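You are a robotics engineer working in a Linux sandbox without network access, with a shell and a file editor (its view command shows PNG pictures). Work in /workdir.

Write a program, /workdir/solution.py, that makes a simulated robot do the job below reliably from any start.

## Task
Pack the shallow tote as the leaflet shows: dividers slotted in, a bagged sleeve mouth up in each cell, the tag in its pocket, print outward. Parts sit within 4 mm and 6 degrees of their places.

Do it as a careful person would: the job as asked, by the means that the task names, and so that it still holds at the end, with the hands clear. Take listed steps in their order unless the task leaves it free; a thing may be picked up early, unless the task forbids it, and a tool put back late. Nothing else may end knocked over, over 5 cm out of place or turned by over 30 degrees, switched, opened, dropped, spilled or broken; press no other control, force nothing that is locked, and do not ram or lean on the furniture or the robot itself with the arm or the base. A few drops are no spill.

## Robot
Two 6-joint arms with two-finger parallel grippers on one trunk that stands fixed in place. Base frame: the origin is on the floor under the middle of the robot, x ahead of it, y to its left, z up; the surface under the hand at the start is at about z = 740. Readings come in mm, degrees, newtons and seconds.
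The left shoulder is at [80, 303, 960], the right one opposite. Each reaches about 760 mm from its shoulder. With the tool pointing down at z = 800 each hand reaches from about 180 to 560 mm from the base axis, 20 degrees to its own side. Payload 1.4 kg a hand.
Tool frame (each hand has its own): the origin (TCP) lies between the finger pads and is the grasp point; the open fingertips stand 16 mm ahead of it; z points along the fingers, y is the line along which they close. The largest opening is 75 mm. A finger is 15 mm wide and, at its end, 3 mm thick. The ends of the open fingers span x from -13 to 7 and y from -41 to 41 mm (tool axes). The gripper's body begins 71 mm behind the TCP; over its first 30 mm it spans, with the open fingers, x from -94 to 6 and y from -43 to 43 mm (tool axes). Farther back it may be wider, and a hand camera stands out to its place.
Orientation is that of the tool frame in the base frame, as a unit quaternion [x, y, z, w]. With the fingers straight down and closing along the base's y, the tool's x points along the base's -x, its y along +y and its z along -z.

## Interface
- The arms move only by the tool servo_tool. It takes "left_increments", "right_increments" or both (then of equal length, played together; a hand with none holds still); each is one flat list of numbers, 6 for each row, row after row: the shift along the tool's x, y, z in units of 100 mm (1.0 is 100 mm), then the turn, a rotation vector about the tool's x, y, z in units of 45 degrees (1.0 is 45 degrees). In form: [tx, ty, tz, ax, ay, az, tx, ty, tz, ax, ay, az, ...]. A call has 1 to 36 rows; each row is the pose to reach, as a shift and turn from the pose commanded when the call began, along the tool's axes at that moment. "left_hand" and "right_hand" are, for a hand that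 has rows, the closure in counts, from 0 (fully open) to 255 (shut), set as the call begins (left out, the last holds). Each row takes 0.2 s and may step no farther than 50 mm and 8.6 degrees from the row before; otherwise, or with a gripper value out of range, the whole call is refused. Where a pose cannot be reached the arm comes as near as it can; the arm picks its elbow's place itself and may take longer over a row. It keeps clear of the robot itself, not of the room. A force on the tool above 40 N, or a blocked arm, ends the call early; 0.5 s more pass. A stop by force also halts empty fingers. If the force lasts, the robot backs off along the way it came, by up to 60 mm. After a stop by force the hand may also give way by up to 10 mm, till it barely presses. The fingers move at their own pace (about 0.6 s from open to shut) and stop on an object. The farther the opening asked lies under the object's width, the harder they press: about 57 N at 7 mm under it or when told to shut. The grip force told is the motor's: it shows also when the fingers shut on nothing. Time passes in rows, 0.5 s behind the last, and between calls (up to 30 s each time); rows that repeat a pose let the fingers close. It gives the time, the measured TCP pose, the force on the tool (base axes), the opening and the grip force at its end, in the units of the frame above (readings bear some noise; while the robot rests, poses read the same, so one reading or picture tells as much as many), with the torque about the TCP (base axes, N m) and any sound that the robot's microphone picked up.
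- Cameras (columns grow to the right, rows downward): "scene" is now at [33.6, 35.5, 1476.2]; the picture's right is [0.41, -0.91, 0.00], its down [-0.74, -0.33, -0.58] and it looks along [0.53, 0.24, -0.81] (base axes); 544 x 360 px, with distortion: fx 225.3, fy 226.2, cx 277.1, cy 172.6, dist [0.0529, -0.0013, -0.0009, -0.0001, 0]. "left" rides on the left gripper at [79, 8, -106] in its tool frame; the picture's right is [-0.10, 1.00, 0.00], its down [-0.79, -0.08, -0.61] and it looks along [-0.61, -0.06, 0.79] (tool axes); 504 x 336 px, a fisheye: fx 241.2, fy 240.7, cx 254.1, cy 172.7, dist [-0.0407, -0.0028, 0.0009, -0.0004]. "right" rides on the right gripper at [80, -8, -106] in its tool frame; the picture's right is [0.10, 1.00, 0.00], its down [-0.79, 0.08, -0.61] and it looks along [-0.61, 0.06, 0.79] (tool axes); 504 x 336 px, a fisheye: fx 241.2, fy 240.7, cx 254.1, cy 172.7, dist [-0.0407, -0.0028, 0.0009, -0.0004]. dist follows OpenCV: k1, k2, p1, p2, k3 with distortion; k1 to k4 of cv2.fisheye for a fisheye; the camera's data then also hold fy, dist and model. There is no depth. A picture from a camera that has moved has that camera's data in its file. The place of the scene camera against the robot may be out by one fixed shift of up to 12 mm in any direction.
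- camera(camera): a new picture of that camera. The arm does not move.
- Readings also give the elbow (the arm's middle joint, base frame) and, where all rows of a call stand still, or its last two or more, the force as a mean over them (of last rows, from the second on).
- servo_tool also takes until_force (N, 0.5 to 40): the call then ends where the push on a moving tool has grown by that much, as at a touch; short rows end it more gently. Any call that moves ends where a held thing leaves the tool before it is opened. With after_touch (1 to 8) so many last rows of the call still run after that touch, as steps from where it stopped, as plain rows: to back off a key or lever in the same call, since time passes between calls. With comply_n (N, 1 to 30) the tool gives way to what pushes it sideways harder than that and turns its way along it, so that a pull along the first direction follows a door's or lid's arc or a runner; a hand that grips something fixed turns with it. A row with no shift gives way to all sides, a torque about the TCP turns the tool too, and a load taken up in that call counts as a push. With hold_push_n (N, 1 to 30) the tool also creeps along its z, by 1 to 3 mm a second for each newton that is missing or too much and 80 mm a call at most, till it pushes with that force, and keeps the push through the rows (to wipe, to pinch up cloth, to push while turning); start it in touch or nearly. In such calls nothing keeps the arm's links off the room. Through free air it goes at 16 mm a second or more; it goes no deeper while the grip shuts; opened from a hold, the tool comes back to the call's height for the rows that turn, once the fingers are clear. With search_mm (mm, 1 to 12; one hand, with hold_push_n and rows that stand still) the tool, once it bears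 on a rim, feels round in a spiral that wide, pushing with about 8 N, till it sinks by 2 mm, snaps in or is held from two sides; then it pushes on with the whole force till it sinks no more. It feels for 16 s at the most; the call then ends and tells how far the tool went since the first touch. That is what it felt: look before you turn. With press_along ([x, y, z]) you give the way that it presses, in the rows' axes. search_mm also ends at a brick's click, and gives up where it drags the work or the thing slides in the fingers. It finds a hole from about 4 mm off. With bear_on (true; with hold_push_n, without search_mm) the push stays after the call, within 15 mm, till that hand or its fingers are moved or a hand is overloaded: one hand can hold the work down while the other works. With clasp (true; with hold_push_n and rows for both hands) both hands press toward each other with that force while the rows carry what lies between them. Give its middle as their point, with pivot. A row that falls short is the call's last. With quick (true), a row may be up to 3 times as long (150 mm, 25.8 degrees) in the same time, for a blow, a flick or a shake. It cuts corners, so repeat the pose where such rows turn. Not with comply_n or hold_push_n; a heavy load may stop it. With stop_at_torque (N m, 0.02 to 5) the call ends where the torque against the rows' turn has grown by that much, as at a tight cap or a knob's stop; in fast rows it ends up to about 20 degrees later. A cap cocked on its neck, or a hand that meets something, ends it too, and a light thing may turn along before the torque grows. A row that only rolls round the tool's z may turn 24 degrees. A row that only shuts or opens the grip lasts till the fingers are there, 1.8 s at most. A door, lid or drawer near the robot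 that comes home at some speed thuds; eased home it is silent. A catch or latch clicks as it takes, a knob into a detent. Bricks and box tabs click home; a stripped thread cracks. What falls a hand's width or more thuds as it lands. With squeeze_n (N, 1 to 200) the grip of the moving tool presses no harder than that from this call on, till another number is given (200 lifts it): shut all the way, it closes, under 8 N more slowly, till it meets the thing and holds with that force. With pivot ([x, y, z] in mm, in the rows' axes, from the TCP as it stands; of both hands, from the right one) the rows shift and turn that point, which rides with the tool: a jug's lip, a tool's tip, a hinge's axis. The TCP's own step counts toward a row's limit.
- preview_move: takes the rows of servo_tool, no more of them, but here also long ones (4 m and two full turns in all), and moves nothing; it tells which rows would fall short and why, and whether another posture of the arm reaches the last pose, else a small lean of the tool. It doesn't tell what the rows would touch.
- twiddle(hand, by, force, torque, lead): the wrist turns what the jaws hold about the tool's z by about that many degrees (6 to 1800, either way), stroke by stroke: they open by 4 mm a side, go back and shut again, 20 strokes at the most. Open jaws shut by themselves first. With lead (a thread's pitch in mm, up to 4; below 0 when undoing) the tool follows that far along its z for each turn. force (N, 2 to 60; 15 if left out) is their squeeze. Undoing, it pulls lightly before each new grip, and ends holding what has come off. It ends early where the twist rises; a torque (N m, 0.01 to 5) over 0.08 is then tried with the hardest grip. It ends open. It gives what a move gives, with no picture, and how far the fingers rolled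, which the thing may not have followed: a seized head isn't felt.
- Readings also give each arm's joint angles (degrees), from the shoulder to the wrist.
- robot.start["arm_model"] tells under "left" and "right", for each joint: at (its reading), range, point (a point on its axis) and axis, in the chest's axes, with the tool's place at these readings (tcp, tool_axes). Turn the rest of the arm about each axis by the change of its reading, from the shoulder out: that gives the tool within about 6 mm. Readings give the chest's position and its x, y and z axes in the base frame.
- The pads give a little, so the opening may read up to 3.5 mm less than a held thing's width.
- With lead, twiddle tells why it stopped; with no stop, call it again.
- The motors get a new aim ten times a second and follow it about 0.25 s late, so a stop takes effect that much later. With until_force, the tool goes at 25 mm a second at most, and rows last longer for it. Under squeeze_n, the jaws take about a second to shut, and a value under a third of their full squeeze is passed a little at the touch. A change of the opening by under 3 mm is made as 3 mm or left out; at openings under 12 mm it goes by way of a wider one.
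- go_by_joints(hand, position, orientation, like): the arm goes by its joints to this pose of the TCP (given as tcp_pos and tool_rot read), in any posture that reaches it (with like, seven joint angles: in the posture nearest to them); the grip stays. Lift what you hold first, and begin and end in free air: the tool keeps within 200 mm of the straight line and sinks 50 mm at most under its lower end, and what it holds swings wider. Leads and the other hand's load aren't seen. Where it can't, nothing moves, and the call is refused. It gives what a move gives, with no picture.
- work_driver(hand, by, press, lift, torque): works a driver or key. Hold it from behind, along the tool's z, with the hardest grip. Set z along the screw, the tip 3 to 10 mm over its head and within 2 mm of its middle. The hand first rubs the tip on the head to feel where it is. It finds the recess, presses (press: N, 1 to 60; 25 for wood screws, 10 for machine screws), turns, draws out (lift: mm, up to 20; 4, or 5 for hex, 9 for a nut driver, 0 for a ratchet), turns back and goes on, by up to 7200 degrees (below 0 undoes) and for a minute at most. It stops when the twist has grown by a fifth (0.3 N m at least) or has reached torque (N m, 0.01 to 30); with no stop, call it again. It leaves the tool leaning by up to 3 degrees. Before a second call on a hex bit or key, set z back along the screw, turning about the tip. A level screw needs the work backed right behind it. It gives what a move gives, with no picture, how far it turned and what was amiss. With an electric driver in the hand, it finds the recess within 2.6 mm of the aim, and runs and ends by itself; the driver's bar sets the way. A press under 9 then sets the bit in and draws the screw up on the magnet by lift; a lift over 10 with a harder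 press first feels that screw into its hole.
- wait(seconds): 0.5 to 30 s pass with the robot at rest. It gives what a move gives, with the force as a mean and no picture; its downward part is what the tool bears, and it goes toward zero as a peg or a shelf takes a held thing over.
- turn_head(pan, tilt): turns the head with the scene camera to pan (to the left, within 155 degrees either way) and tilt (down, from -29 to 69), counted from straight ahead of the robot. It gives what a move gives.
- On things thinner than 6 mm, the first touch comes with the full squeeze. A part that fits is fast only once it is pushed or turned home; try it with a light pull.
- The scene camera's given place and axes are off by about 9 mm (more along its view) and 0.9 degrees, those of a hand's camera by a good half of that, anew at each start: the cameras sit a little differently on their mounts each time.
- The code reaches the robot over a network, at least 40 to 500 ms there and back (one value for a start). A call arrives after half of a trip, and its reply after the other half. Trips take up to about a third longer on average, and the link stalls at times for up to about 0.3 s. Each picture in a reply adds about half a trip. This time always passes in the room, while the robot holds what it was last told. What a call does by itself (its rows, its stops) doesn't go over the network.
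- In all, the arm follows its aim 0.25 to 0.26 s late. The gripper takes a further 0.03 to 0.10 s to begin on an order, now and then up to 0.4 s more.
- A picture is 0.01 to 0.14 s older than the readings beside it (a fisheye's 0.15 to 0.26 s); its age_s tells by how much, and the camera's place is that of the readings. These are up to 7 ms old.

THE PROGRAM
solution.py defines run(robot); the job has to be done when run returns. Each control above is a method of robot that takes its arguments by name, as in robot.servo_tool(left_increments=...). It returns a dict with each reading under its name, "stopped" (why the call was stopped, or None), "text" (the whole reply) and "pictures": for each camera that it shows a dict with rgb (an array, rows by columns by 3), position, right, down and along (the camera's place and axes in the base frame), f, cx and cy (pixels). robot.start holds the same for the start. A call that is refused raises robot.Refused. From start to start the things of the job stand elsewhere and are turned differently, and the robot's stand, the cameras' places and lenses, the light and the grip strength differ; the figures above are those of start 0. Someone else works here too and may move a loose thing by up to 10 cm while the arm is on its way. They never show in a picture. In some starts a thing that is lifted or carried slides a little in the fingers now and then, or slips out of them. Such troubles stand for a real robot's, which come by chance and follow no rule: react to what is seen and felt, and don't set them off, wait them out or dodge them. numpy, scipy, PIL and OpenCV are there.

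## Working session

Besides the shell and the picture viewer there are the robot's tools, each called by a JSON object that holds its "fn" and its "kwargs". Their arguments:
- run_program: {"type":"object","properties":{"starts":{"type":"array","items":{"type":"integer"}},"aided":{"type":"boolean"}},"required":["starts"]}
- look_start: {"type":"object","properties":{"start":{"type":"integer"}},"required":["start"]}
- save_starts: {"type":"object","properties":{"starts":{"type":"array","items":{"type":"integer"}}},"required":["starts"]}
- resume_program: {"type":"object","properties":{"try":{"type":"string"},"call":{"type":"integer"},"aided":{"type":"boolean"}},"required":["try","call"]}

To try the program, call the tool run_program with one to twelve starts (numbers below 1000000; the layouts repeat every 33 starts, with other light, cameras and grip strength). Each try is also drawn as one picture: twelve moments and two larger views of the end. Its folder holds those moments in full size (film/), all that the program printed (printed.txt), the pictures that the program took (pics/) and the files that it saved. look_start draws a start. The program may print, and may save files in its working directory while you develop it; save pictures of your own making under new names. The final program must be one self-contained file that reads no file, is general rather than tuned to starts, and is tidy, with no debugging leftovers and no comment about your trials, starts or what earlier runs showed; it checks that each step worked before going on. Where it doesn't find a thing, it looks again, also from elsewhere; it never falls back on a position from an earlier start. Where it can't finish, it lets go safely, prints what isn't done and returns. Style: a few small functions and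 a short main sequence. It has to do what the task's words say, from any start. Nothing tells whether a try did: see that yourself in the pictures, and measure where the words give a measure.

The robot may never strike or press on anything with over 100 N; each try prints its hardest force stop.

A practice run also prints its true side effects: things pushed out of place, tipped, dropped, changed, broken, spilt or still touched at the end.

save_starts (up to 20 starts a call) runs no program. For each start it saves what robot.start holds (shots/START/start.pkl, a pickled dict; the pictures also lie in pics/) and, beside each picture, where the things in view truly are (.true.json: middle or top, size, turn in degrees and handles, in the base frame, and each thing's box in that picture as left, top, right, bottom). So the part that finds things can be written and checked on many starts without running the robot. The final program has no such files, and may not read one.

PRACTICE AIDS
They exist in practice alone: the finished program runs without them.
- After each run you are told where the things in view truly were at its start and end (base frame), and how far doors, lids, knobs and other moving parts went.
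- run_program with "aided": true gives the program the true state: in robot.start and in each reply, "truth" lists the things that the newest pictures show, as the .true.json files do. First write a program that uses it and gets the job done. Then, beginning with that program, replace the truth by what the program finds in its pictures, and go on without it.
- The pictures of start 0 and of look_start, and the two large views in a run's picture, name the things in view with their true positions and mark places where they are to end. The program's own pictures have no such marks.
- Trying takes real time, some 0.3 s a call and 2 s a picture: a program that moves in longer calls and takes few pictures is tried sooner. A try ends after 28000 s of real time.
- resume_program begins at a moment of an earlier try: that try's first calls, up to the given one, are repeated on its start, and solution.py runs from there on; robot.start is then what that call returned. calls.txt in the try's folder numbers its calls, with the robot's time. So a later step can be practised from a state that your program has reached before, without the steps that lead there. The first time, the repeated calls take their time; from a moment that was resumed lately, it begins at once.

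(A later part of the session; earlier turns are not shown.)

```bash
cd /workdir; ls; wc -l src/*; tail -80 runs/032_start127/log.txt
```

```text
dev
pics
runs
shots
solution.py
src
start0
  162 src/a_geo.py
  236 src/b_models.py
  251 src/c_vision.py
  141 src/d_arm.py
  116 src/e_find.py
  211 src/f_bench.py
  191 src/g_survey.py
  205 src/h_plan.py
  322 src/i_job.py
 1835 total
[374 t769] grip right 70.0 69.9
[375 t777] mv l 32 [135 580 990] miss [0.3 -0.8 -4.7] [0.4 0.5 0] room 11 w 57.7 
[377 t788] mv r 43 [365 197 832] miss [2.4 -0.4 1.1] [-0.1 -0.5 0.1] room 51 w 69.9 
[378 t788] f327 r tote ok 59 0.94/0.87 [0.5 1.5 -0.7 0.3 -0.3 -0.2] m1.6 [404.8 -19.1 55.1]
[378 t788] f328 r tote FAIL 11 0.25/0.16 [-0.2 0 0.1 0 0 0] m0.4 [404.8 -19.1 55.1]
[379 t791] mv r 5 [367 196 794] miss [0.8 2 1.6] [0 -0.4 0.2] room 62 w 69.9 
[380 t793] mv r 3 [367 197 772] miss [-0.6 -0.9 0.8] [-0.1 0.2 -0.1] room 62 w 69.9 
[381 t795] grip right 0.0 47.0
[381 t795] == set_down step 11
[382 t802] mv r 27 [314 155 800] miss [-3.7 -2.6 -8.1] [-1 -0.6 0] room 10 w 47.0 
[383 t803] mv r 4 [314 155 767] miss [-2.4 -3 7.1] [-1 -0.6 -0.4] room 18 w 47.0 c
[383 t803] !! set_down the right arm stopped: row 3 (row 3: the arm would meet the robot's body; short by 4.0 mm and 0.0 degrees)
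[383 t803] == recover step 11
[383 t803] == survey step 11
[385 t814] mv r 40 [135 -580 990] miss [1.3 1.6 -3.3] [-1.5 0.3 -0.1] room 10 w 47.0 
[387 t815] f329 s tote ok 177 1.00/1.00 [-2.7 -1 0 0 0 0] m0.2 [404.6 -18.6 55.2]
[387 t815] f330 s stand ok 236 0.87/0.81 [0 0 0.1 0 0 0] m0.2 [424.7 -326.6 349.1]
[387 t815] == survey step 11
[389 t817] f331 s tote ok 177 1.00/1.00 [-2.6 -1 0 0 0 -0.1] m0.2 [404.6 -18.6 55.2]
[389 t817] f332 s stand ok 236 0.87/0.81 [0 0.1 0.1 0 0 0] m0.2 [424.7 -326.5 349.2]
[389 t817] == plan_drag step 11
[389 t817] !! plan_drag the tote cannot be brought within reach
[389 t817] == recover step 11
[389 t817] == survey step 11
[391 t820] f333 s tote ok 177 1.00/1.00 [-2.7 -1.2 0 0 0 0] m0.2 [404.6 -18.6 55.2]
[391 t820] f334 s stand ok 237 0.87/0.82 [0 0 0.1 0 0 0] m0.1 [424.7 -326.5 349.1]
[391 t820] == survey step 11
[393 t823] f335 s tote ok 177 1.00/1.00 [-2.7 -1 0 0 0 0] m0.2 [404.5 -18.6 55.2]
[393 t823] f336 s stand ok 236 0.87/0.82 [-0.1 0 0.1 0 0 0] m0.1 [424.7 -326.5 349.1]
[393 t823] == plan_drag step 11
[393 t823] !! plan_drag the tote cannot be brought within reach
[393 t823] == recover step 11
[393 t823] == survey step 11
[395 t826] f337 s tote ok 177 1.00/1.00 [-2.6 -0.9 0 0 0 -0.1] m0.2 [404.5 -18.6 55.2]
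[395 t826] f338 s stand ok 238 0.88/0.82 [0 0.1 0.1 0 0 0] m0.1 [424.7 -326.5 349.2]
[395 t826] == survey step 11
[397 t828] f339 s tote ok 177 1.00/1.00 [-2.7 -1 0 0 0 0] m0.2 [404.5 -18.6 55.2]
[397 t828] f340 s stand ok 236 0.87/0.82 [0 0 0.1 0 0 0] m0.1 [424.6 -326.5 349.2]
[397 t828] == plan_drag step 11
[397 t828] !! plan_drag the tote cannot be brought within reach
[397 t828] == recover step 11
[397 t828] == survey step 11
[399 t831] f341 s tote ok 177 1.00/1.00 [-2.6 -1.1 0 0 0 0] m0.2 [404.5 -18.6 55.2]
[399 t831] f342 s stand ok 238 0.88/0.82 [0 0 0.1 0 0 0] m0.1 [424.7 -326.5 349.2]
[399 t831] == survey step 11
[401 t833] f343 s tote ok 177 1.00/1.00 [-2.6 -0.9 0 0 0 -0.1] m0.2 [404.5 -18.6 55.2]
[401 t833] f344 s stand ok 237 0.87/0.82 [0 0 0 0 0 0] m0.1 [424.6 -326.4 349.2]
[401 t833] == plan_drag step 11
[401 t833] !! plan_drag the tote cannot be brought within reach
[401 t833] == recover step 11
[401 t833] == survey step 11
[403 t836] f345 s tote ok 177 1.00/1.00 [-2.6 -1.2 0 0 0 0] m0.2 [404.5 -18.6 55.2]
[403 t836] f346 s stand ok 239 0.88/0.82 [0 0 0 0 0 0] m0.1 [424.7 -326.4 349.2]
[403 t836] == survey step 11
[405 t838] f347 s tote ok 177 1.00/1.00 [-2.7 -1.1 0 0 0 0] m0.2 [404.5 -18.6 55.2]
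[405 t838] f348 s stand ok 238 0.88/0.83 [0 0 0 0 0 0] m0.1 [424.6 -326.4 349.2]
[405 t838] == plan_drag step 11
[405 t838] !! plan_drag the tote cannot be brought within reach
[405 t838] == recover step 11
[405 t838] == survey step 11
[407 t841] f349 s tote ok 177 1.00/1.00 [-2.6 -1.1 0 0 0 0] m0.2 [404.5 -18.6 55.2]
[407 t841] f350 s stand ok 238 0.88/0.83 [0 0 0 0 0 0] m0.1 [424.7 -326.4 349.2]
[407 t841] == survey step 11
[409 t844] f351 s tote ok 177 1.00/1.00 [-2.7 -1.1 0 0 0 0] m0.2 [404.5 -18.6 55.2]
[409 t844] f352 s stand ok 240 0.89/0.84 [0 0 0 0 0 0] m0.1 [424.7 -326.3 349.2]
[409 t844] == plan_drag step 11
[409 t844] !! plan_drag the tote cannot be brought within reach
[409 t844] == recover step 11
[409 t844] == survey step 11
[411 t847] f353 s tote ok 177 1.00/1.00 [-2.7 -1.1 0 0 0 0] m0.2 [404.5 -18.6 55.2]
[411 t847] f354 s stand ok 238 0.88/0.83 [0 0 0 0 0 0] m0.1 [424.6 -326.3 349.2]
[411 t847] == survey step 11
[413 t849] f355 s tote ok 177 1.00/1.00 [-2.7 -1.1 0 0 0 0] m0.2 [404.5 -18.6 55.2]
[413 t849] f356 s stand ok 241 0.89/0.84 [0 0 0 0 0 0] m0.1 [424.7 -326.3 349.2]
[413 t849] == plan_drag step 11
[413 t849] !! plan_drag the tote cannot be brought within reach
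[415 t860] REPLY servo_tool None | clock: 860.4 left_tcp_pos: [13 {'heard': 'thud'}
[415 t860] grip right 58.0 58.1
[416 t863] mv r 8 [140 -577 860] miss [3.9 1 -2.3] [-0.8 -0.3 0.3] room 17 w 58.1 c
[417 t866] mv r 6 [135 -580 990] miss [2.5 0.3 -1] [-1.2 0 0.1] room 48 w 58.1 
```

```bash
cd /workdir; cat src/i_job.py
```

```text
# ---------------------------------------------------------------- watching a part

STANDING_SLEEVE, SEATED_SLEEVE = [8., 8., 1.5, .5, .5, .01], [3., 3., .5, .2, .2, .01]
SEATED_FLAT = [1.5, 1., 2., 1., 1., .5]
MOSTLY_SIDEWAYS = np.array([.8, .8, .25, .8, .8, .8])


def watch(bench, cameras, lenient=True):
    """Sees the tote and then the part with each of these cameras, of which the last has the best view. Tells if it did."""
    shots = [bench.look(camera) for camera in cameras]
    bench.find('tote', shots)
    if bench.holder:
        bench.belief.loosen('part', SLIDE)
    return any([bench.see(shot, 'part', lenient and shot is shots[-1]) for shot in shots[::-1]])


def misplacement(bench, pose):
    """How far the two ends of the part lie from where they would in this pose in the tote, along its axes."""
    ends = np.outer([-.5, .5], [0. if bench.tracked is SLEEVE else bench.tracked.size[X], 0., 0.])
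    return abs(apply(inv(bench.tote @ pose) @ bench.part, ends) - ends).max(0)


def settle(bench, pose, tolerance, lift=0.):
    """Brings the held part to this pose in the tote, coming down anew by lift, until the hand's camera sees it there."""
    for slack in np.linspace(1., 2., 7):
        bench.find('tote', [bench.look(bench.holder)])
        if (misplacement(bench, pose) / slack < tolerance).all():
            break
        bench.carry([shift(z=lift) @ pose, pose] if lift else [pose], learn=MOSTLY_SIDEWAYS if lift else .5)


def check_seated(bench, seat, cameras):
    """Makes sure that the part that was let go sits in its seat."""
    part = bench.tracked
    bench.track(part, 'tote', seat, SEATED_SLEEVE if part is SLEEVE else SEATED_FLAT)
    if not watch(bench, cameras):
        raise Trouble(f'the {part.name} is not seen in its seat')
    bench.busy, miss = False, misplacement(bench, seat)
    if norm(miss) > 2.8 if part is SLEEVE else (miss > [6., 3.5, 4.]).any():
        bench.stray = inv(bench.tote) @ bench.part
        raise Trouble(f'the {part.name} is not in the middle of its seat')


# ---------------------------------------------------------------- the dividers and the tag

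def take_flat(bench, hand, part, grasp):
    arm, (source, pose) = bench.arms[hand], flat_source(bench, part)
    arm.set_opening(FLAT_OPENING)
    bench.travel(hand, shift(z=45.) @ bench.belief.pose(source) @ pose @ grasp)
    bench.find(source, [bench.look(hand)])
    standing = bench.belief.pose(source) @ pose
    arm.move([shift(z=28.) @ standing @ grasp])
    arm.reach(standing @ grasp, 2.5)
    bench.close_on(hand, part, standing, grasp)
    bench.in_stand = [other for other in bench.in_stand if other is not part]
    arm.rise(40.)


def slot_in(bench, seat):
    """Sets one end of the divider against its wall, lowers the other end and slides the divider home."""
    length, _, height = bench.tracked.size
    end = np.sign(bench.grasp[X, 3])
    corner = shift(end * length / 2, 0., -height)

    def entering(along, above_floor, rise):
        return seat @ corner @ shift(end * along, 0., above_floor) @ turn(Y, end * np.degrees(rise / length)) @ inv(corner)

    above_rim, below_rim = RIM - FLOOR + 5., RIM - FLOOR - 5.
    bench.carry([entering(-6., above_rim, 16.)])
    settle(bench, entering(-6., above_rim, 16.), [2.5, 2., 3.])
    bench.carry([entering(-6., below_rim, 16.), entering(4., below_rim, 16.), entering(4., below_rim, 0.)], 4., learn=0.)
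    settle(bench, entering(0., below_rim, 0.), [10., 1.6, 10.])
    bench.carry([entering(1., below_rim - 12., 0.), entering(0., -4., 0.)], 5., learn=0.)


def slide_into_pocket(bench, seat):
    """Sets the tag's foot against the tote's rim and slides it down the wall."""
    bench.carry([shift(0., -6., RIM - 5.) @ seat])
    settle(bench, shift(0., -6., RIM - 5.) @ seat, [1.5, 2., 3.])
    bench.carry([shift(0., -6., RIM - 14.) @ seat, shift(0., 2.5, RIM - 14.) @ seat, shift(0., 2., RIM - 26.) @ seat], 4., learn=0.)
    bench.carry([shift(z=-4.) @ seat], 5., learn=0.)


def insert_flat(bench, seat):
    """Puts the held divider or tag in its seat, with the other cameras looking on, and lets go of it there."""
    hand, part, over_seat = bench.holder, bench.tracked, shift(z=RIM + 16.) @ seat
    bench.travel(hand, bench.tote @ over_seat @ bench.grasp)
    bench.find('tote', [bench.look(hand)])
    helped = look_across(bench, OTHER[hand], bench.tote @ shift(z=15.) @ seat, [bench.tote @ seat @ bench.grasp])
    cameras = [hand, 'scene'] + [OTHER[hand]] * helped
    for aside in (0., -3., 3.):
        watch(bench, cameras)
        if part is TAG:
            slide_into_pocket(bench, seat @ shift(aside))
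        else:
            slot_in(bench, seat)
        watch(bench, cameras)
        if (misplacement(bench, seat) < [8., 4.5, 8.]).all():
            bench.release(55.)
            return check_seated(bench, seat, cameras[::2] if helped else cameras)
        bench.carry([shift(z=30.) @ inv(bench.tote) @ bench.part, over_seat], learn=0.)
        bench.belief.loosen('part', 2. * SLIDE, keep=.5)
    raise Trouble(f'the {part.name} does not go into its seat')


def place_flat(bench):
    if not bench.holder:
        way = ranked_ways(bench)[0]
        take_flat(bench, way.hand, bench.todo[0].part, way.grasp)
    insert_flat(bench, ranked_ways(bench)[0].seat)


# ---------------------------------------------------------------- the sleeves

def sight_sleeve(bench, shot, pick):
    """The pose to pick a sleeve at, as seen in a picture from near by."""
    if is_upright(pick.pose):
        seen, standing = bench.see(shot, 'part'), shift(*(bench.part - pick.pose)[:3, 3]) @ pick.pose
    else:
        score, standing = bench.match(shot, pick.pose)
        seen = score > LEAST_MATCH
    bench.known = bench.loose + ([standing] if seen else [])
    if not seen:
        bench.missed.append(pick.pose[:2, 3])
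        bench.busy, bench.stray = bench.stray is not None, None
        raise Trouble('a sleeve is not where it was')
    if bench.stray is not None:
        bench.stray = inv(bench.tote) @ standing
    if clearance(standing @ pick.grasp, pick.opening, bench.blocks()) < pick.least_gap - 1.5:
        raise Trouble('there is no room for the fingers round a sleeve')
    return standing


def take_sleeve(bench, pick):
    arm = bench.arms[pick.hand]
    arm.set_opening(pick.opening)
    bench.travel(pick.hand, shift(z=60.) @ pick.pose @ pick.grasp)
    shot = bench.look(pick.hand)
    if gap_to(bench.tote, TOTE_HALF, pick.pose[None, :3, 3])[0] < 90.:
        bench.see(shot, 'tote', lenient=False)
    bench.loose = [pose for pose in bench.loose if pose is not pick.sleeve]
    bench.track(SLEEVE, None, pick.pose, STANDING_SLEEVE)
    standing = sight_sleeve(bench, shot, pick)
    arm.reach(shift(z=22.) @ standing @ pick.grasp, 5.)
    if is_upright(standing) and not hidden(bench.blocks(), apply(arm.tool, HAND_CAMERA), apply(standing, outline([15., 15.]))).all():
        standing = sight_sleeve(bench, bench.look(pick.hand), pick)
    bench.known = list(bench.loose)
    arm.reach(standing @ pick.grasp, 2.5)
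    bench.close_on(pick.hand, SLEEVE, standing, pick.grasp)


def park_sleeve(bench, sleeves, totes):
    """Moves one of these sleeves to a free place within easy reach. One that has fallen over is turned toward upright."""
    for sleeve in sleeves:
        for pick in table_picks(bench, sleeve):
            if place := parking_place(bench, pick, totes):
                take_sleeve(bench, pick)
                set_down(bench, place)
                return is_upright(sleeve) or inspect(bench, place.sleeve)
    raise Trouble('no sleeve can be moved to a better place')


def set_down(bench, place):
    hand, standing = bench.holder, place.pose @ bench.grasp
    bench.travel(hand, shift(z=30.) @ standing)
    bench.arms[hand].move([shift(z=4.) @ standing, shift(z=-3.) @ standing], learn=0.)
    bench.release(45.)
    bench.loose.append(place.sleeve)
    bench.busy = False


def set_in_cell(bench, seat):
    """Sets the held sleeve on the middle of its cell's floor and lets go of it there."""
    hand, on_floor = bench.holder, shift(z=-1.) @ seat
    bench.travel(hand, bench.tote @ shift(z=RIM + 8.) @ seat @ bench.grasp)
    watch(bench, [hand])
    bench.carry([shift(z=RIM - 8.) @ seat, shift(z=7.) @ seat], learn=.8)
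    watch(bench, [hand], lenient=False)
    bench.carry([shift(z=9.) @ seat, on_floor], learn=.8)
    settle(bench, on_floor, [1.1, 1.1, 2.4], lift=10.)
    bench.release(55.)
    check_seated(bench, seat, [hand])


def fetch_sleeve(bench):
    """Takes a sleeve for the next cell, first moving it to a better place or standing it up if need be."""
    for _ in range(4):
        if pick := direct_pick(bench):
            return take_sleeve(bench, pick)
        park_sleeve(bench, next_sleeves(bench), bench.tote[None])
    raise Trouble('no sleeve is within reach')


def place_sleeve(bench):
    if not bench.holder:
        fetch_sleeve(bench)
    set_in_cell(bench, ranked_ways(bench)[0].seat)


def check_sleeves(bench, tolerance):
    """Looks at the sleeves in the tote from above, and makes one that has shifted the next step."""
    steps = [step for step in bench.placed if step.part is SLEEVE]
    for x in sorted({step.seat[X, 3] for step in steps}):
        shot = look_down_on(bench, apply(bench.tote, [x, 0., FLOOR + SLEEVE_HEIGHT]))
        for step in (step for step in steps if step.seat[X, 3] == x):
            bench.placed = [other for other in bench.placed if other is not step]
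            bench.track(SLEEVE, 'tote', step.seat, SEATED_SLEEVE)
            if bench.see(shot, 'part') and norm(misplacement(bench, step.seat)) > tolerance:
                bench.stray = inv(bench.tote) @ bench.part
                return bench.todo.insert(0, step)
            bench.placed.append(step)


# ---------------------------------------------------------------- the tote

def drag_tote(bench, drag):
    arm = bench.arms[drag.hand]
    arm.set_opening(WALL_OPENING)
    bench.travel(drag.hand, shift(z=50.) @ bench.tote @ drag.grip)
    bench.find('tote', [bench.look(drag.hand)])
    arm.move([shift(z=30.) @ bench.tote @ drag.grip])
    arm.reach(bench.tote @ drag.grip, 3.5)
    arm.grip("tote's rim", 12.)
    try:
        arm.move(drag.totes[1:] @ drag.grip, 16., learn=0.)
    finally:
        tote = arm.tool @ inv(drag.grip)
        bench.belief.reset('tote', [*tote[:2, 3], angle_of(*tote[:2, X])], [4., 4., 2.])
        arm.set_opening(WALL_OPENING)
    arm.rise(50.)
    bench.find('tote', [bench.look(drag.hand)])


def bring_within_reach(bench):
    """Drags the tote, after clearing its way, until the next step can be done."""
    for count in range(10):
        if in_reach(bench, 0, bench.tote[None], ENOUGH_ROOM)[0] and not hemmed_in(bench):
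            return
        if count == 0 and bench.placed:
            survey(bench)
        drag = plan_drag(bench)
        in_the_way = [sleeve for sleeve, hit in zip(bench.loose, sleeves_in_the_way(bench, drag.whole_path).any(0)) if hit]
        if in_the_way:
            park_sleeve(bench, in_the_way, drag.whole_path)
        else:
            drag_tote(bench, drag)
    raise Trouble('the tote cannot be brought within reach')


# ---------------------------------------------------------------- the job

def recover(bench):
    """Looks for a part that has gone missing, and at the whole table afresh."""
    if bench.holder and not bench.arms[bench.holder].gripping:
        bench.belief.track(None, bench.part, [1.] * 6)
        bench.holder = None
    survey(bench)
    if bench.busy and not bench.holder:
        find_stray(bench)
        bench.busy = False
        survey(bench)
    for sleeve in bench.loose if bench.tracked is SLEEVE and not bench.holder else ():
        if known_sleeve(bench, middle_of(sleeve)) is None:
            inspect(bench, sleeve)


def next_step(bench):
    """Puts the next part in its place. The sleeves are checked before and after the tag goes in."""
    if bench.todo:
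        bring_within_reach(bench)
    if not bench.holder and all(step.part is TAG for step in bench.todo):
        check_sleeves(bench, 2.7 if bench.todo else 3.6)
    if bench.todo:
        bring_within_reach(bench)
        (place_sleeve if bench.todo[0].part is SLEEVE else place_flat)(bench)
        bench.placed.append(bench.todo.pop(0))
        return True


def persist(bench, action):
    """Does something, starting over from what is seen whenever it goes wrong."""
    for attempt in range(8):
        try:
            for hand in HANDS:
                bench.belief.loosen((hand, 'offset'), [.25 * attempt] * 6)
            if attempt:
                recover(bench)
            return action(bench)
        except (Trouble, ValueError) as trouble:
            print(f'Setback: {trouble}.')
    raise Trouble('there were too many setbacks in one step')


def let_go(bench):
    """Lowers what a hand still holds until it touches, opens the hand, and takes both arms away."""
    if bench.holder:
        arm = bench.arms[bench.holder]
        with suppress(Trouble):
            lowered = shift(z=TABLE + bench.tracked.size[Z] - bench.part[Z, 3]) @ arm.aim
            arm.servo(straight(arm.aim, lowered, SLOW), until_force=10.)
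        with suppress(Trouble):
            bench.release(60.)
    for _ in range(3):
        with suppress(Trouble):
            return bench.rest()


def run(robot):
    bench = Bench(robot)
    calibrate(bench)
    try:
        persist(bench, survey)
        for _ in range(len(STEPS) + 10):
            if not persist(bench, next_step):
                break
    except Trouble as trouble:
        print(f'Stopped: {trouble}.')
    let_go(bench)
    if bench.todo:
        print('Not in place:', ', '.join(step.part.name for step in bench.todo))
```

```bash
cd /workdir; cat src/h_plan.py
```

```text
# ---------------------------------------------------------------- choosing how to take and to place a part

Way = namedtuple('Way', 'hand grasp seat merit')
Pick = namedtuple('Pick', 'hand grasp opening least_gap sleeve pose merit')
ENOUGH_ROOM, AMPLE_ROOM = 12., 24.
FLAT_OPENING, WALL_OPENING, SLEEVE_OPENINGS = 24., 32., (70., 63., 57.)
YAWS = np.arange(0., 360., 15.)


def loose_grip(part):
    """An opening that just frees a part."""
    return part.size[Y] + 10.


def room_over(hand, tools, height=70.):
    """The room to reach a pose and to rise from it."""
    return np.minimum(room(hand, tools), room(hand, shift(z=height) @ tools))


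def flat_source(bench, part):
    """The thing in which a flat part waits, and its pose there."""
    return ('stand', part.clip) if bench.stray is None or part is not bench.todo[0].part else ('tote', bench.stray)


def ways(bench, ahead=0):
    """The ways to do a coming step that keep the gripper clear of things, wherever the tote may stand."""
    part, seat = bench.todo[ahead]
    holding = bench.holder and ahead == 0
    seats, options = seat @ turn(Z, part.turns), np.array([bench.grasp]) if holding else part.grasps
    gaps = clearance(seats[:, None] @ options, loose_grip(part), tote_blocks(np.eye(4), bench.placed + bench.todo[:ahead]))
    found = []
    for hand in [bench.holder] if holding else HANDS:
        usable, merits = gaps > min(1.5, gaps.max() - 1.), 5. * np.minimum(gaps, 8.)
        if part is not SLEEVE and not holding:
            source, pose = flat_source(bench, part)
            picks = bench.belief.pose(source) @ pose @ options
            reach = room_over(hand, picks, 45.)
            usable &= (reach > ENOUGH_ROOM) & (clearance(picks, FLAT_OPENING, bench.stand_blocks(part)) > 2.)
            merits += np.minimum(reach, 40.)
        found += [Way(hand, options[j], seats[i], merits[i, j]) for i, j in np.argwhere(usable)]
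    return found


def ranked_ways(bench):
    """The ways to do the next step with the tote where it is, the best first."""
    rated = [(room_over(way.hand, bench.tote @ way.seat @ way.grasp), way) for way in ways(bench)]
    rated.sort(key=lambda pair: -min(pair[0], 50.) - pair[1].merit)
    usable = [way for reach, way in rated if reach > (0. if bench.holder else ENOUGH_ROOM)]
    if not usable:
        raise Trouble(f"the {bench.todo[0].part.name}'s seat is out of reach")
    return usable


def sleeve_pick(bench, hand, grasp, sleeve):
    """How best to reach a sleeve with this grasp, or None. In a cell, the fingers may brush the walls if they must."""
    poses = sleeve @ turn(Z, YAWS)
    reach = room_over(hand, poses @ grasp, 60.)
    poses, reach = poses[reach > ENOUGH_ROOM], reach[reach > ENOUGH_ROOM]
    choices = [(opening, 2.5) for opening in SLEEVE_OPENINGS] + [(min(SLEEVE_OPENINGS), -4.)] * (bench.stray is not None)
    for opening, least_gap in choices if len(poses) else ():
        tools, blocks = poses @ grasp, bench.blocks(without=sleeve)
        gap, roll = clearance(tools, opening, blocks), abs(inverse(hand, tools)[0][:, -1])
        unseen = hidden(blocks, sleeve[:3, 3], apply(shift(z=40.) @ tools, [HAND_CAMERA])[:, 0])
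        merit = np.minimum(reach, 40.) + 3. * np.minimum(gap, 15.) - .1 * roll - 25. * unseen + opening - 70. - 100. * abs(tools[:, Z, Y])
        merit[gap < least_gap] = -np.inf
        if merit.max() > -np.inf:
            return Pick(hand, grasp, opening, least_gap, sleeve, poses[merit.argmax()], merit.max())


def next_sleeves(bench):
    """The sleeve that is astray in the tote, or else those on the table, the farthest from the sleeves' hand first."""
    base = arm_base(bench.sleeves_hand)
    return [bench.tote @ bench.stray] if bench.stray is not None else sorted(bench.loose, key=lambda pose: -norm(pose[:3, 3] - base))


def direct_pick(bench):
    """A pick that ends in the next cell, or None."""
    options = list({(way.hand, way.grasp.tobytes()): way for way in ranked_ways(bench)}.values())
    for least_merit in (55., -np.inf):
        for sleeve in filter(is_upright, next_sleeves(bench)):
            picks = [sleeve_pick(bench, way.hand, way.grasp, sleeve) for way in options]
            picks = [pick for pick in picks if pick and pick.merit > least_merit]
            if picks:
                return max(picks, key=lambda pick: pick.merit)


def laid_down(pick):
    """Whether the grasp leans too far for the sleeve to be stood upright with it."""
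    return pick.grasp[Z, Z] > -.6


def table_picks(bench, sleeve):
    """The ways to take a sleeve that is only to be set down elsewhere on the table, the best first."""
    picks = [sleeve_pick(bench, hand, grasp, sleeve) for hand in HANDS for grasp in (TABLE_GRASPS if is_upright(sleeve) else FALLEN_GRASPS)]
    return sorted(filter(None, picks), key=lambda pick: (laid_down(pick), 60. * pick.grasp[Z, Z] - pick.merit))


def hemmed_in(bench):
    """The sleeves that stand close by the tote, if one is to be taken from the table next and the gripper can get at none."""
    wanted = bench.todo[0].part is SLEEVE and not bench.holder and bench.stray is None
    if not wanted or any(table_picks(bench, sleeve) for sleeve in bench.loose):
        return []
    return [sleeve[:2, 3] for sleeve in bench.loose if gap_to(bench.tote, TOTE_HALF, sleeve[None, :2, 3])[0] < 80.]


def parking_place(bench, pick, totes):
    """How to set a picked sleeve down within easy reach, clear of the tote in all these poses; or None.

    Where the grasp does not let it stand upright, it is laid on its side for a second grasp.
    """
    spots = grid(*map(np.arange, bench.bounds[0] + 55., bench.bounds[1] - [20., 55.], (15., 15.)))
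    awkward = np.maximum(abs(norm(spots - arm_base(bench.sleeves_hand)[:2], axis=1) - 380.) - 120., 0.)
    others = np.array([pose[:2, 3] for pose in bench.loose if pose is not pick.sleeve] + [[0., 0.]])
    free = np.minimum(norm(spots[:, None] - others, axis=-1).min(1) - 30., np.minimum(
        gap_to(totes, TOTE_HALF, spots).min(0), gap_to(bench.belief.pose('stand'), STAND_HALF, spots)))
    merit = 8. * np.minimum(free, 80.) - 10. * awkward - norm(spots - pick.pose[:2, 3], axis=1)
    usable, tilt = (awkward < 70.) & (free > 45.), 90. * laid_down(pick)
    for spot in spots[usable][np.argsort(-merit[usable])]:
        for heading in angle_of(*spot - arm_base(pick.hand)[:2]) + np.array([90., -90.] if tilt else [0.]):
            if place := sleeve_pick(bench, pick.hand, pick.grasp, tipped_sleeve(spot, heading, tilt)):
                return place


# ---------------------------------------------------------------- choosing where to drag the tote

Drag = namedtuple('Drag', 'hand grip totes whole_path')
NEVER = 1e4
WALL_GRIPS = np.vstack([shift(x, y, 52.) @ turn(Z, 90. * (abs(x) > 140.)) @ grasps([0.], 0., (0., 12., 24.)) for x, y in np.vstack([
    grid([-104., 104.], [-94., 94.]), grid([-34.5, 34.5], [94.]), grid([-144., 144.], [-44., 44.])])])


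def gap_to(poses, half, spots):
    """Level distances of spots from a rectangle in each of these poses."""
    beyond = abs(apply(inv(poses), np.c_[spots[:, :2], np.zeros(len(spots))])[..., :2]) - half
    return norm(np.maximum(beyond, 0.), axis=-1) + np.minimum(beyond.max(-1), 0.)


def standing_room(bench, totes):
    """How far the tote is from the table's front and right edge, from its back and left edge, and from the stand."""
    corners = apply(totes, outline(TOTE_HALF))[..., :2]
    stand = gap_to(totes, TOTE_HALF, apply(bench.belief.pose('stand'), outline(STAND_HALF, 12))).min(-1, keepdims=True)
    return np.concatenate([corners.min(-2) - bench.bounds[0], bench.bounds[1] + [8., 0.] - corners.max(-2), stand - 22.], -1)


def in_reach(bench, ahead, totes, margin):
    """Whether a coming step can be done with the tote in each of these poses."""
    choosing_sleeve = bench.todo[ahead].part is SLEEVE and not (bench.holder and ahead == 0)
    reached = np.zeros(len(totes), bool)
    for way in ways(bench, ahead):
        if not choosing_sleeve or way.hand == bench.sleeves_hand:
            reached[~reached] = room_over(way.hand, totes[~reached] @ (way.seat @ way.grasp)) > margin
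    return reached


def sleeves_in_the_way(bench, totes):
    """For each pose of the tote, which of the loose sleeves it comes too near."""
    spots = np.array(bench.loose).reshape(-1, 4, 4)[:, :2, 3]
    return gap_to(totes, TOTE_HALF, spots) < np.minimum(gap_to(bench.tote, TOTE_HALF, spots) - 2., SLEEVE_RADIUS + 22.)


def best_drag(bench, path):
    """The hand and the grip on a wall that take the tote farthest along a path."""
    free_hands = [hand for hand in HANDS if hand != bench.holder]
    tools = path[:, None] @ WALL_GRIPS
    usable = (clearance(tools[0], WALL_OPENING, bench.blocks()) > 2.5) & (clearance(tools, WALL_OPENING, bench.stand_blocks()) > 2.5)
    reach = np.minimum.accumulate([room_over(hand, tools, 50.) * usable for hand in free_hands], axis=1)
    length = (reach > ENOUGH_ROOM).sum(1)
    merit = 100. * length + np.clip(reach[:, -1], 0., 40.) + np.minimum(clearance(tools[0], WALL_OPENING, bench.blocks()), 10.)
    hand, grip = np.unravel_index(merit.argmax(), merit.shape)
    return Drag(free_hands[hand], WALL_GRIPS[grip], path[:length[hand, grip]], path)


def tote_ways(bench):
    """The poses that the tote can be dragged to, the effort for each, and the pose from which each is reached."""
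    cells = grid(np.arange(-16, 17), np.arange(-20, 21), np.arange(-25, 26))
    totes = on_table(bench.belief['tote'] + cells * [15., 15., 7.5])
    passable = (standing_room(bench, totes) > np.minimum(standing_room(bench, bench.tote) - 2., [-25., 0., 0., 0., 0.])).all(1)
    cells, totes = cells[passable], totes[passable]
    tolls = [25. if table_picks(bench, sleeve) and not bench.holder else NEVER for sleeve in bench.loose]
    toll = sleeves_in_the_way(bench, totes) @ np.array(tolls)
    a, b = cKDTree(cells).query_pairs(1.8, output_type='ndarray').T
    links = coo_matrix((17. * norm(cells[a] - cells[b], axis=1) + np.maximum(toll[a], toll[b]), (a, b)), (len(cells),) * 2)
    return totes, *dijkstra(links, False, norm(cells, axis=1).argmin(), True)


def plan_drag(bench):
    """A drag toward the place where the most of the next steps can be done for the least work."""
    totes, effort, previous = tote_ways(bench)
    worth, alive = np.zeros(len(totes)), (effort > 0.) & (effort < NEVER) & (standing_room(bench, totes) > 0.).all(1)
    if spots := hemmed_in(bench):
        alive &= gap_to(totes, TOTE_HALF, np.array(spots)).max(1) > 90.
    for ahead in range(len(bench.todo)):
        alive[alive] = in_reach(bench, ahead, totes[alive], AMPLE_ROOM)
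        worth += 60. * alive
    goals = np.flatnonzero(worth)
    for goal in goals[np.argsort((effort - worth - 200. * alive)[goals])][:60]:
        path = [goal]
        while previous[path[0]] >= 0:
            path.insert(0, previous[path[0]])
        drag = best_drag(bench, totes[path])
        if len(drag.totes) > min(len(path) - 1, 3):
            return drag
    raise Trouble('the tote cannot be brought within reach')
```

```bash
cd /workdir; cat src/d_arm.py src/f_bench.py
```

```text
# ---------------------------------------------------------------- moving an arm

FULL_OPENING = 75.
TRAVEL_HEIGHT = TABLE + 135.
FRICTION_LEAD = np.array([.2, .4, 0., 0., .25, .15])
FAST, SLOW = 35., 8.


def polar(hand, tool):
    """A tool pose as azimuth, radius, height, heading against the azimuth, bank and lean."""
    x, y, _ = tool[:3, 3] - arm_base(hand)
    heading, bank, pitch = Rotation.from_matrix((tool @ turn(Y, 180.))[:3, :3]).as_euler('ZXY', degrees=True)
    return np.array([angle_of(x, y), np.hypot(x, y), tool[Z, 3], wrap(heading - angle_of(x, y)), bank, -pitch])


def from_polar(hand, values):
    azimuth, radius, height, heading, bank, lean = np.moveaxis(np.asarray(values, float), -1, 0)
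    return (shift(*arm_base(hand)[:2]) @ turn(Z, azimuth) @ shift(radius, 0., height)
            @ turn(Z, heading) @ turn(X, bank) @ downward(0., lean))


def within_reach(hand, values):
    """The pose, drawn toward the shoulder as far as it takes to reach it."""
    poses = from_polar(hand, values - np.arange(0., 90., 2.)[:, None] * np.eye(6)[1])
    return poses[np.minimum(room(hand, poses), 10.).argmax()]


def row_count(change, step):
    return int(np.ceil(max(norm(change[:3]) / step, norm(change[3:]) / min(step / 3, 7.), .01)))


def straight(start, goal, step):
    change = untwist(inv(start) @ goal)
    return start @ twist(np.linspace(0., change, row_count(change, step) + 1)[1:])


def route(hand, start, goal, height=TRAVEL_HEIGHT):
    """Poses that lead up, round the shoulder at a safe height, and down to the goal."""
    ends = np.array([polar(hand, start), polar(hand, goal)])
    ends[:, 2] = np.maximum(ends[:, 2], height)
    change = ends[1] - ends[0]
    swing = abs(change[0]) * np.radians(ends[:, 1].max())
    count = row_count(np.r_[swing, change[1:3], change[0] + change[3], change[4:]], FAST)
    poses = [start]
    for pose in [within_reach(hand, values) for values in np.linspace(*ends, count + 1)] + [goal]:
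        poses.extend(straight(poses[-1], pose, 1.2 * FAST))
    return np.array(poses[1:])


def rest_pose(hand):
    return from_polar(hand, [75. * SIDE[hand], 290., TABLE + 250., 0., 0., 10.])


class Trouble(Exception):
    """A step did not go as it should."""


class Arm:
    """Moves one arm to true poses, allowing for what is known of its errors."""

    def __init__(self, robot, belief, hand):
        self.robot, self.belief, self.hand = robot, belief, hand
        self.aim, self.gripping, self.stopped_at = tool_reading(robot.start, hand), False, 0.
        self.read(robot.start)

    @property
    def tool(self):
        return self.belief.pose(self.hand)

    def read(self, reply):
        self.reading, self.opening = tool_reading(reply, self.hand), reply[self.hand + '_gripper_width']
        self.belief.moved(self.hand, self.reading)
        if self.gripping and self.opening < .7:
            self.gripping = False
            raise Trouble(f'what the {self.hand} hand held has slipped out')

    def as_read(self, pose):
        """The joint readings at which the tool truly has this pose."""
        joints = inverse(self.hand, pose)[0]
        return np.clip(joints - self.belief.joint_errors(self.hand, joints, self.belief.mean), JOINT_LOW + 1.5, JOINT_HIGH - 1.5)

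    def servo(self, aims, **options):
        rows = (untwist(inv(self.aim) @ aims) / np.repeat([100., 45.], 3)).round(6)
        try:
            reply = self.robot.servo_tool(**{self.hand + '_increments': rows.ravel().tolist()}, **options)
        except self.robot.Refused as refusal:
            raise Trouble(f'a move was refused: {refusal}') from refusal
        stopped = reply['stopped'] or next((reply[key] for key in reply if 'out of reach' in key and rows.any()), None)
        self.aim = tool_reading(reply, self.hand) if stopped else aims[-1]
        self.read(reply)
        if stopped:
            self.stopped_at = reply['clock']
            raise Trouble(f'the {self.hand} arm stopped: {stopped}')

    def follow(self, poses, learn=.5):
        """Goes through the poses. A share of what the arm falls short is made up in later moves: give 0 where it touches."""
        joints = np.array([self.belief.joints[self.hand]] + [self.as_read(pose) for pose in poses])
        leads = FRICTION_LEAD * np.clip(np.diff(joints, axis=0) / .15, -1., 1.)
        aims = [self.aim]
        for aim in forward(self.hand, joints[1:] + leads):
            aims.extend(straight(aims[-1], aim, 48.))
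        aims = np.array(aims[1:] + 2 * aims[-1:])
        for first in range(0, len(aims), 36):
            self.servo(aims[first:first + 36])
        short = untwist(inv(forward(self.hand, joints[-1])) @ self.reading)
        self.aim = self.aim @ twist(short * np.minimum(learn, 4. / (norm(short) + 1e-9)))

    def move(self, goals, step=SLOW, learn=.5):
        """Goes in straight lines from goal to goal."""
        poses = [self.tool]
        for goal in goals:
            poses.extend(straight(poses[-1], goal, step))
        self.follow(poses[1:], learn)

    def reach(self, goal, tolerance):
        """Goes straight to a pose in free air, and makes sure that it got there."""
        for _ in range(3):
            self.move([goal])
            miss = norm((self.tool - goal)[:3, 3])
            if miss < tolerance:
                return
        if miss > 2.5 * tolerance:
            raise Trouble(f'something is in the way of the {self.hand} hand')

    def rise(self, height):
        self.move([shift(z=height) @ self.tool], learn=0.)

    def set_opening(self, opening):
        self.gripping = False
        self.servo(self.aim[None], **{self.hand + '_hand': int(round(255 * (1 - opening / FULL_OPENING)))})

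    def grip(self, name, width):
        """Shuts the fingers on something of this width, and opens them again if that is not what they meet."""
        before = self.opening
        self.set_opening(0.)
        if not max(width - 4., .8) < self.opening < width + 3.:
            self.set_opening(before)
            raise Trouble(f'the {name} was not gripped')
        self.gripping = True


# ---------------------------------------------------------------- room to move

Block = namedtuple('Block', 'pose half rounding')
ARM_RADII = np.array([65., 60., 60., 60., 65., 65., 40., 50.])


def block(pose, low, high, rounding=0.):
    low, high = np.array(low, float), np.array(high, float)
    return Block(pose @ shift(*(low + high) / 2), (high - low) / 2, rounding)


FIXTURES = [block(np.eye(4), DECK_LOW, DECK_HIGH), block(np.eye(4), [0., -2000., 0.], [2000., 2000., TABLE - 1.])]


def part_block(part, pose):
    x, y, height = part.size * [.5, .5, 1.]
    return block(pose, [-x, -y, -height], [x, y, 0.], y)


def tote_blocks(tote, steps):
    """The tote's walls and pocket, and the parts of these steps in their seats."""
    corners = ([TOTE_INSIDE[X], -TOTE_WALL[Y], 0.], [-TOTE_WALL[X], TOTE_INSIDE[Y], 0.])
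    walls = [block(tote @ turn(Z, flip), corner, [*TOTE_WALL, RIM]) for flip in (0., 180.) for corner in corners]
    return walls + [block(tote, [-45., -109., 0.], [45., -97., 51.])] + [part_block(part, tote @ seat) for part, seat in steps]


def gripper_balls(opening):
    """Centres and radii of balls that fill the fingers, the gripper's body and its camera."""
    z = np.array([14.5, 8., 1., -6., -14., -23., -33., -44., -55.])
    radius = np.interp(-z, [-14., 2., 14., 30., 55.], [1.2, 2.6, 3.7, 7., 12.])
    back = np.interp(-z, [-13., 5., 20., 70.], [-4.7, -19.9, -29.3, -65.])
    fingers = [np.c_[x, side * (opening / 2 + radius), z, radius] for x in np.linspace(7. - radius, back + radius, 4) for side in (1, -1)]
    body = grid([-72., -44., -16.], [-22., 22.], [-92.], [22.])
    return np.vstack(fingers + [body, [[35., 0., -118., 18.], [79., -10., -110., 20.], [79., 10., -110., 20.]]])


def clearance(tools, opening, blocks):
    """The gripper's distance from the nearest block, for each tool pose."""
    balls = gripper_balls(opening)
    nearest = np.full(tools.shape[:-2], np.inf)
    for pose, half, rounding in blocks:
        beyond = abs(apply(inv(pose) @ tools, balls[:, :3])) - half + [rounding, rounding, 0.]
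        level = norm(np.maximum(beyond[..., :2], 0.), axis=-1) + np.minimum(beyond[..., :2].max(-1), 0.) - rounding
        gap = np.hypot(np.maximum(level, 0.), np.maximum(beyond[..., Z], 0.)) + np.minimum(np.maximum(level, beyond[..., Z]), 0.)
        nearest = np.minimum(nearest, (gap - balls[:, 3]).min(-1))
    return nearest


def hidden(blocks, eye, points):
    """Which of the points a block hides from the eye."""
    poses, halves = inv(np.array([b.pose for b in blocks])), np.array([b.half for b in blocks])[:, None] - .6
    start, end = apply(poses, [eye]), apply(poses, points)
    crossings = np.array([(side * halves - start) / (end - start + 1e-9) for side in (-1, 1)])
    enter, leave = crossings.min(0).max(-1), crossings.max(0).min(-1)
    return ((enter < leave) & (enter < 1.) & (leave > 0.)).any(0)


def arm_balls(hand, tool):
    """Centres of the balls that cover an arm, from the elbow to the fingers."""
    _, elbow, wrist, flange, _ = arm_frames(hand, inverse(hand, tool)[0])
    links = np.stack([elbow, (elbow + wrist) / 2, wrist, flange], -3)[..., :3, 3]
    return np.concatenate([links, apply(tool, [[-45., 30., -85.], [-45., -30., -85.], [70., 0., -115.], [-10., 0., -25.]])], -2)


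def arms_gap(hand, tools, other_tools):
    own, other = arm_balls(hand, tools), arm_balls(OTHER[hand], other_tools)
    return (norm(own[..., None, :] - other[..., None, :, :], axis=-1) - ARM_RADII[:, None] - ARM_RADII).min((-1, -2))


def arm_hulls(hand, tool, opening):
    """Point sets whose hulls cover an arm in another camera's picture."""
    cubes = [centre + box_points([-45.] * 3, [45.] * 3) for centre in arm_balls(hand, tool)[:4]]
    gripper = gripper_hulls(opening) + [box_points([-70., -35., -170.], [100., 35., -95.])]
    return [np.vstack(cubes[:3]), np.vstack(cubes[2:])] + [apply(tool, points) for points in gripper]


# ---------------------------------------------------------------- the robot at its table

SLIDE = np.array([1.5, .1, 1.5, .1, 1., .1])


class Bench:
    """The robot, what it knows of the table before it, and how far the job has come."""

    def __init__(self, robot):
        self.robot, self.belief = robot, Belief(robot.start)
        self.arms = {hand: Arm(robot, self.belief, hand) for hand in HANDS}
        self.todo, self.placed = list(STEPS), []
        self.in_stand = [LONG, *CROSSES, TAG]
        self.loose = []                         # poses of the sleeves on the table
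        self.known = []                         # the same, as they were when a sleeve was last handled
        self.missed = []                        # spots that held no sleeve
        self.stray = None                       # pose in the tote of the next part, if it lies there out of its seat
        self.tracked = self.holder = None       # the part last seen, and the hand that holds it
        self.bounds = None                      # the low and the high corner of the free part of the table
        self.sleeves_hand = None                # the hand on whose side the sleeves lie, across the tote from the stand
        self.busy = False                       # a part has been taken and not yet seen in its new place

    @property
    def tote(self):
        return self.belief.pose('tote')

    @property
    def part(self):
        return self.belief.pose('part')

    @property
    def grasp(self):
        """The holding tool's pose in the frame of what it holds."""
        return inv(self.part) @ self.arms[self.holder].tool

    def stand_blocks(self, without=None):
        stand = self.belief.pose('stand')
        return [block(stand, [*-STAND_HALF, 0.], [*STAND_HALF, STAND_TOP])] + [
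            part_block(part, stand @ part.clip) for part in self.in_stand if part is not without]

    def blocks(self, without=None):
        sleeves = [part_block(SLEEVE, pose) for pose in self.loose if pose is not without]
        return tote_blocks(self.tote, self.placed) + self.stand_blocks(without) + sleeves + FIXTURES

    def look(self, camera):
        """A new picture, with the robot's own arms masked."""
        shot, hulls = Shot(camera, self.robot.camera(camera=camera)['pictures'][camera]), []
        if camera in HANDS:
            self.belief.moved(camera, shot.told @ inv(self.belief.mount[camera]))
        for hand, arm in self.arms.items():
            own = [apply(arm.tool, points) for points in gripper_hulls(arm.opening)]
            hulls += own if hand == camera else arm_hulls(hand, arm.tool, arm.opening)
        shot.clear = shot.without([apply(inv(self.belief.camera(shot)), points) for points in hulls])
        return shot

    def track(self, part, anchor, pose, sigma):
        self.tracked = part
        self.belief.track(anchor, pose, sigma)

    def visible(self, name, model):
        """A thing's model, less the edges that something hides."""
        pose, blocks = self.belief.pose(name), self.blocks()
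        if self.holder and name != 'part':
            blocks.append(part_block(self.tracked, self.part))

        def edges(eye):
            rows = model.edges(eye)
            return rows[~hidden(blocks, apply(pose, eye), apply(pose, rows[:, :3]))]

        return model._replace(edges=edges)

    def see(self, shot, name, lenient=True):
        """Finds a thing about where it was. A hand's camera may also allow for a shift of it, or for play in the arm."""
        def observe(model, **options):
            return self.belief.observe(shot, name, self.visible(name, model), **options)

        lenient = lenient and shot.camera in HANDS
        if name == 'part':
            doubts = [(name, 5. * SLIDE if self.holder else [10., 10., 1., 1., 1., 0.])] * lenient
            return any(observe(model, doubts=doubts) or observe(model, evenness=0.) for model in self.tracked.models)
        doubts = [(name, [8., 8., 3.]), ((shot.camera, 'play'), [.5] * 6), ((shot.camera, 'offset'), [.4] * 6)] * lenient
        seen = observe(TOTE_MODEL if name == 'tote' else stand_model(self.in_stand), doubts=doubts)
        if seen and name == 'tote' and shot.camera in HANDS:
            observe(INNER_RIM_MODEL, evenness=0.)
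        return seen

    def match(self, shot, sleeve):
        """How well a picture shows a sleeve that rests like this near by, and its pose there."""
        camera = self.belief.camera(shot)
        return match_sleeve(shot, camera, sleeve, partial(hidden, self.blocks(), camera[:3, 3]))

    def find(self, name, shots):
        """Sees the tote or the stand in one of these pictures at least."""
        self.belief.loosen(name, [.3, .3, .1])
        if not any([self.see(shot, name) for shot in shots]):
            raise Trouble(f'the {name} is not where it was')

    def travel(self, hand, goal):
        """Goes to a pose over the things on the table, sending the other arm away if it is in the way."""
        arm, other = self.arms[hand], self.arms[OTHER[hand]]
        if norm(untwist(inv(goal) @ arm.tool)) < 15. and goal[Z, 3] > TRAVEL_HEIGHT:
            return
        height = TRAVEL_HEIGHT + (30. if self.holder == hand and self.tracked is TAG else 0.)
        poses = route(hand, arm.tool, goal, height)
        gap = arms_gap(hand, poses, other.tool).min()
        if gap < 60. and self.holder != other.hand:
            retreat = route(other.hand, other.tool, rest_pose(other.hand))
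            if arms_gap(other.hand, retreat, arm.tool).min() > gap:
                other.follow(retreat)
        arm.follow(poses)

    def rest(self):
        """Takes both arms out of the way. The one that was stopped last goes last."""
        for hand in sorted(HANDS, key=lambda hand: self.arms[hand].stopped_at):
            self.travel(hand, rest_pose(hand))

    def close_on(self, hand, part, pose, grasp):
        """Grips the part that stands at this pose, and follows it from then on."""
        arm = self.arms[hand]
        arm.grip(part.name, part.size[Y])
        off_centre = untwist(grasp @ inv(arm.tool) @ pose) * [1, 0, 1, 0, 1, 0]
        self.track(part, hand, inv(grasp) @ twist(off_centre), [2., .3, 2., .4, 1., .3])
        self.holder, self.stray, self.busy = hand, None, True

    def carry(self, poses, step=SLOW, learn=.5):
        """Takes the held part through these poses in the tote's frame."""
        self.arms[self.holder].move(self.tote @ np.array(poses) @ self.grasp, step, learn)

    def release(self, rise):
        arm, self.holder = self.arms[self.holder], None
        self.belief.track(None, self.part, [1.] * 6)
        arm.set_opening(loose_grip(self.tracked))
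        arm.rise(rise)
```

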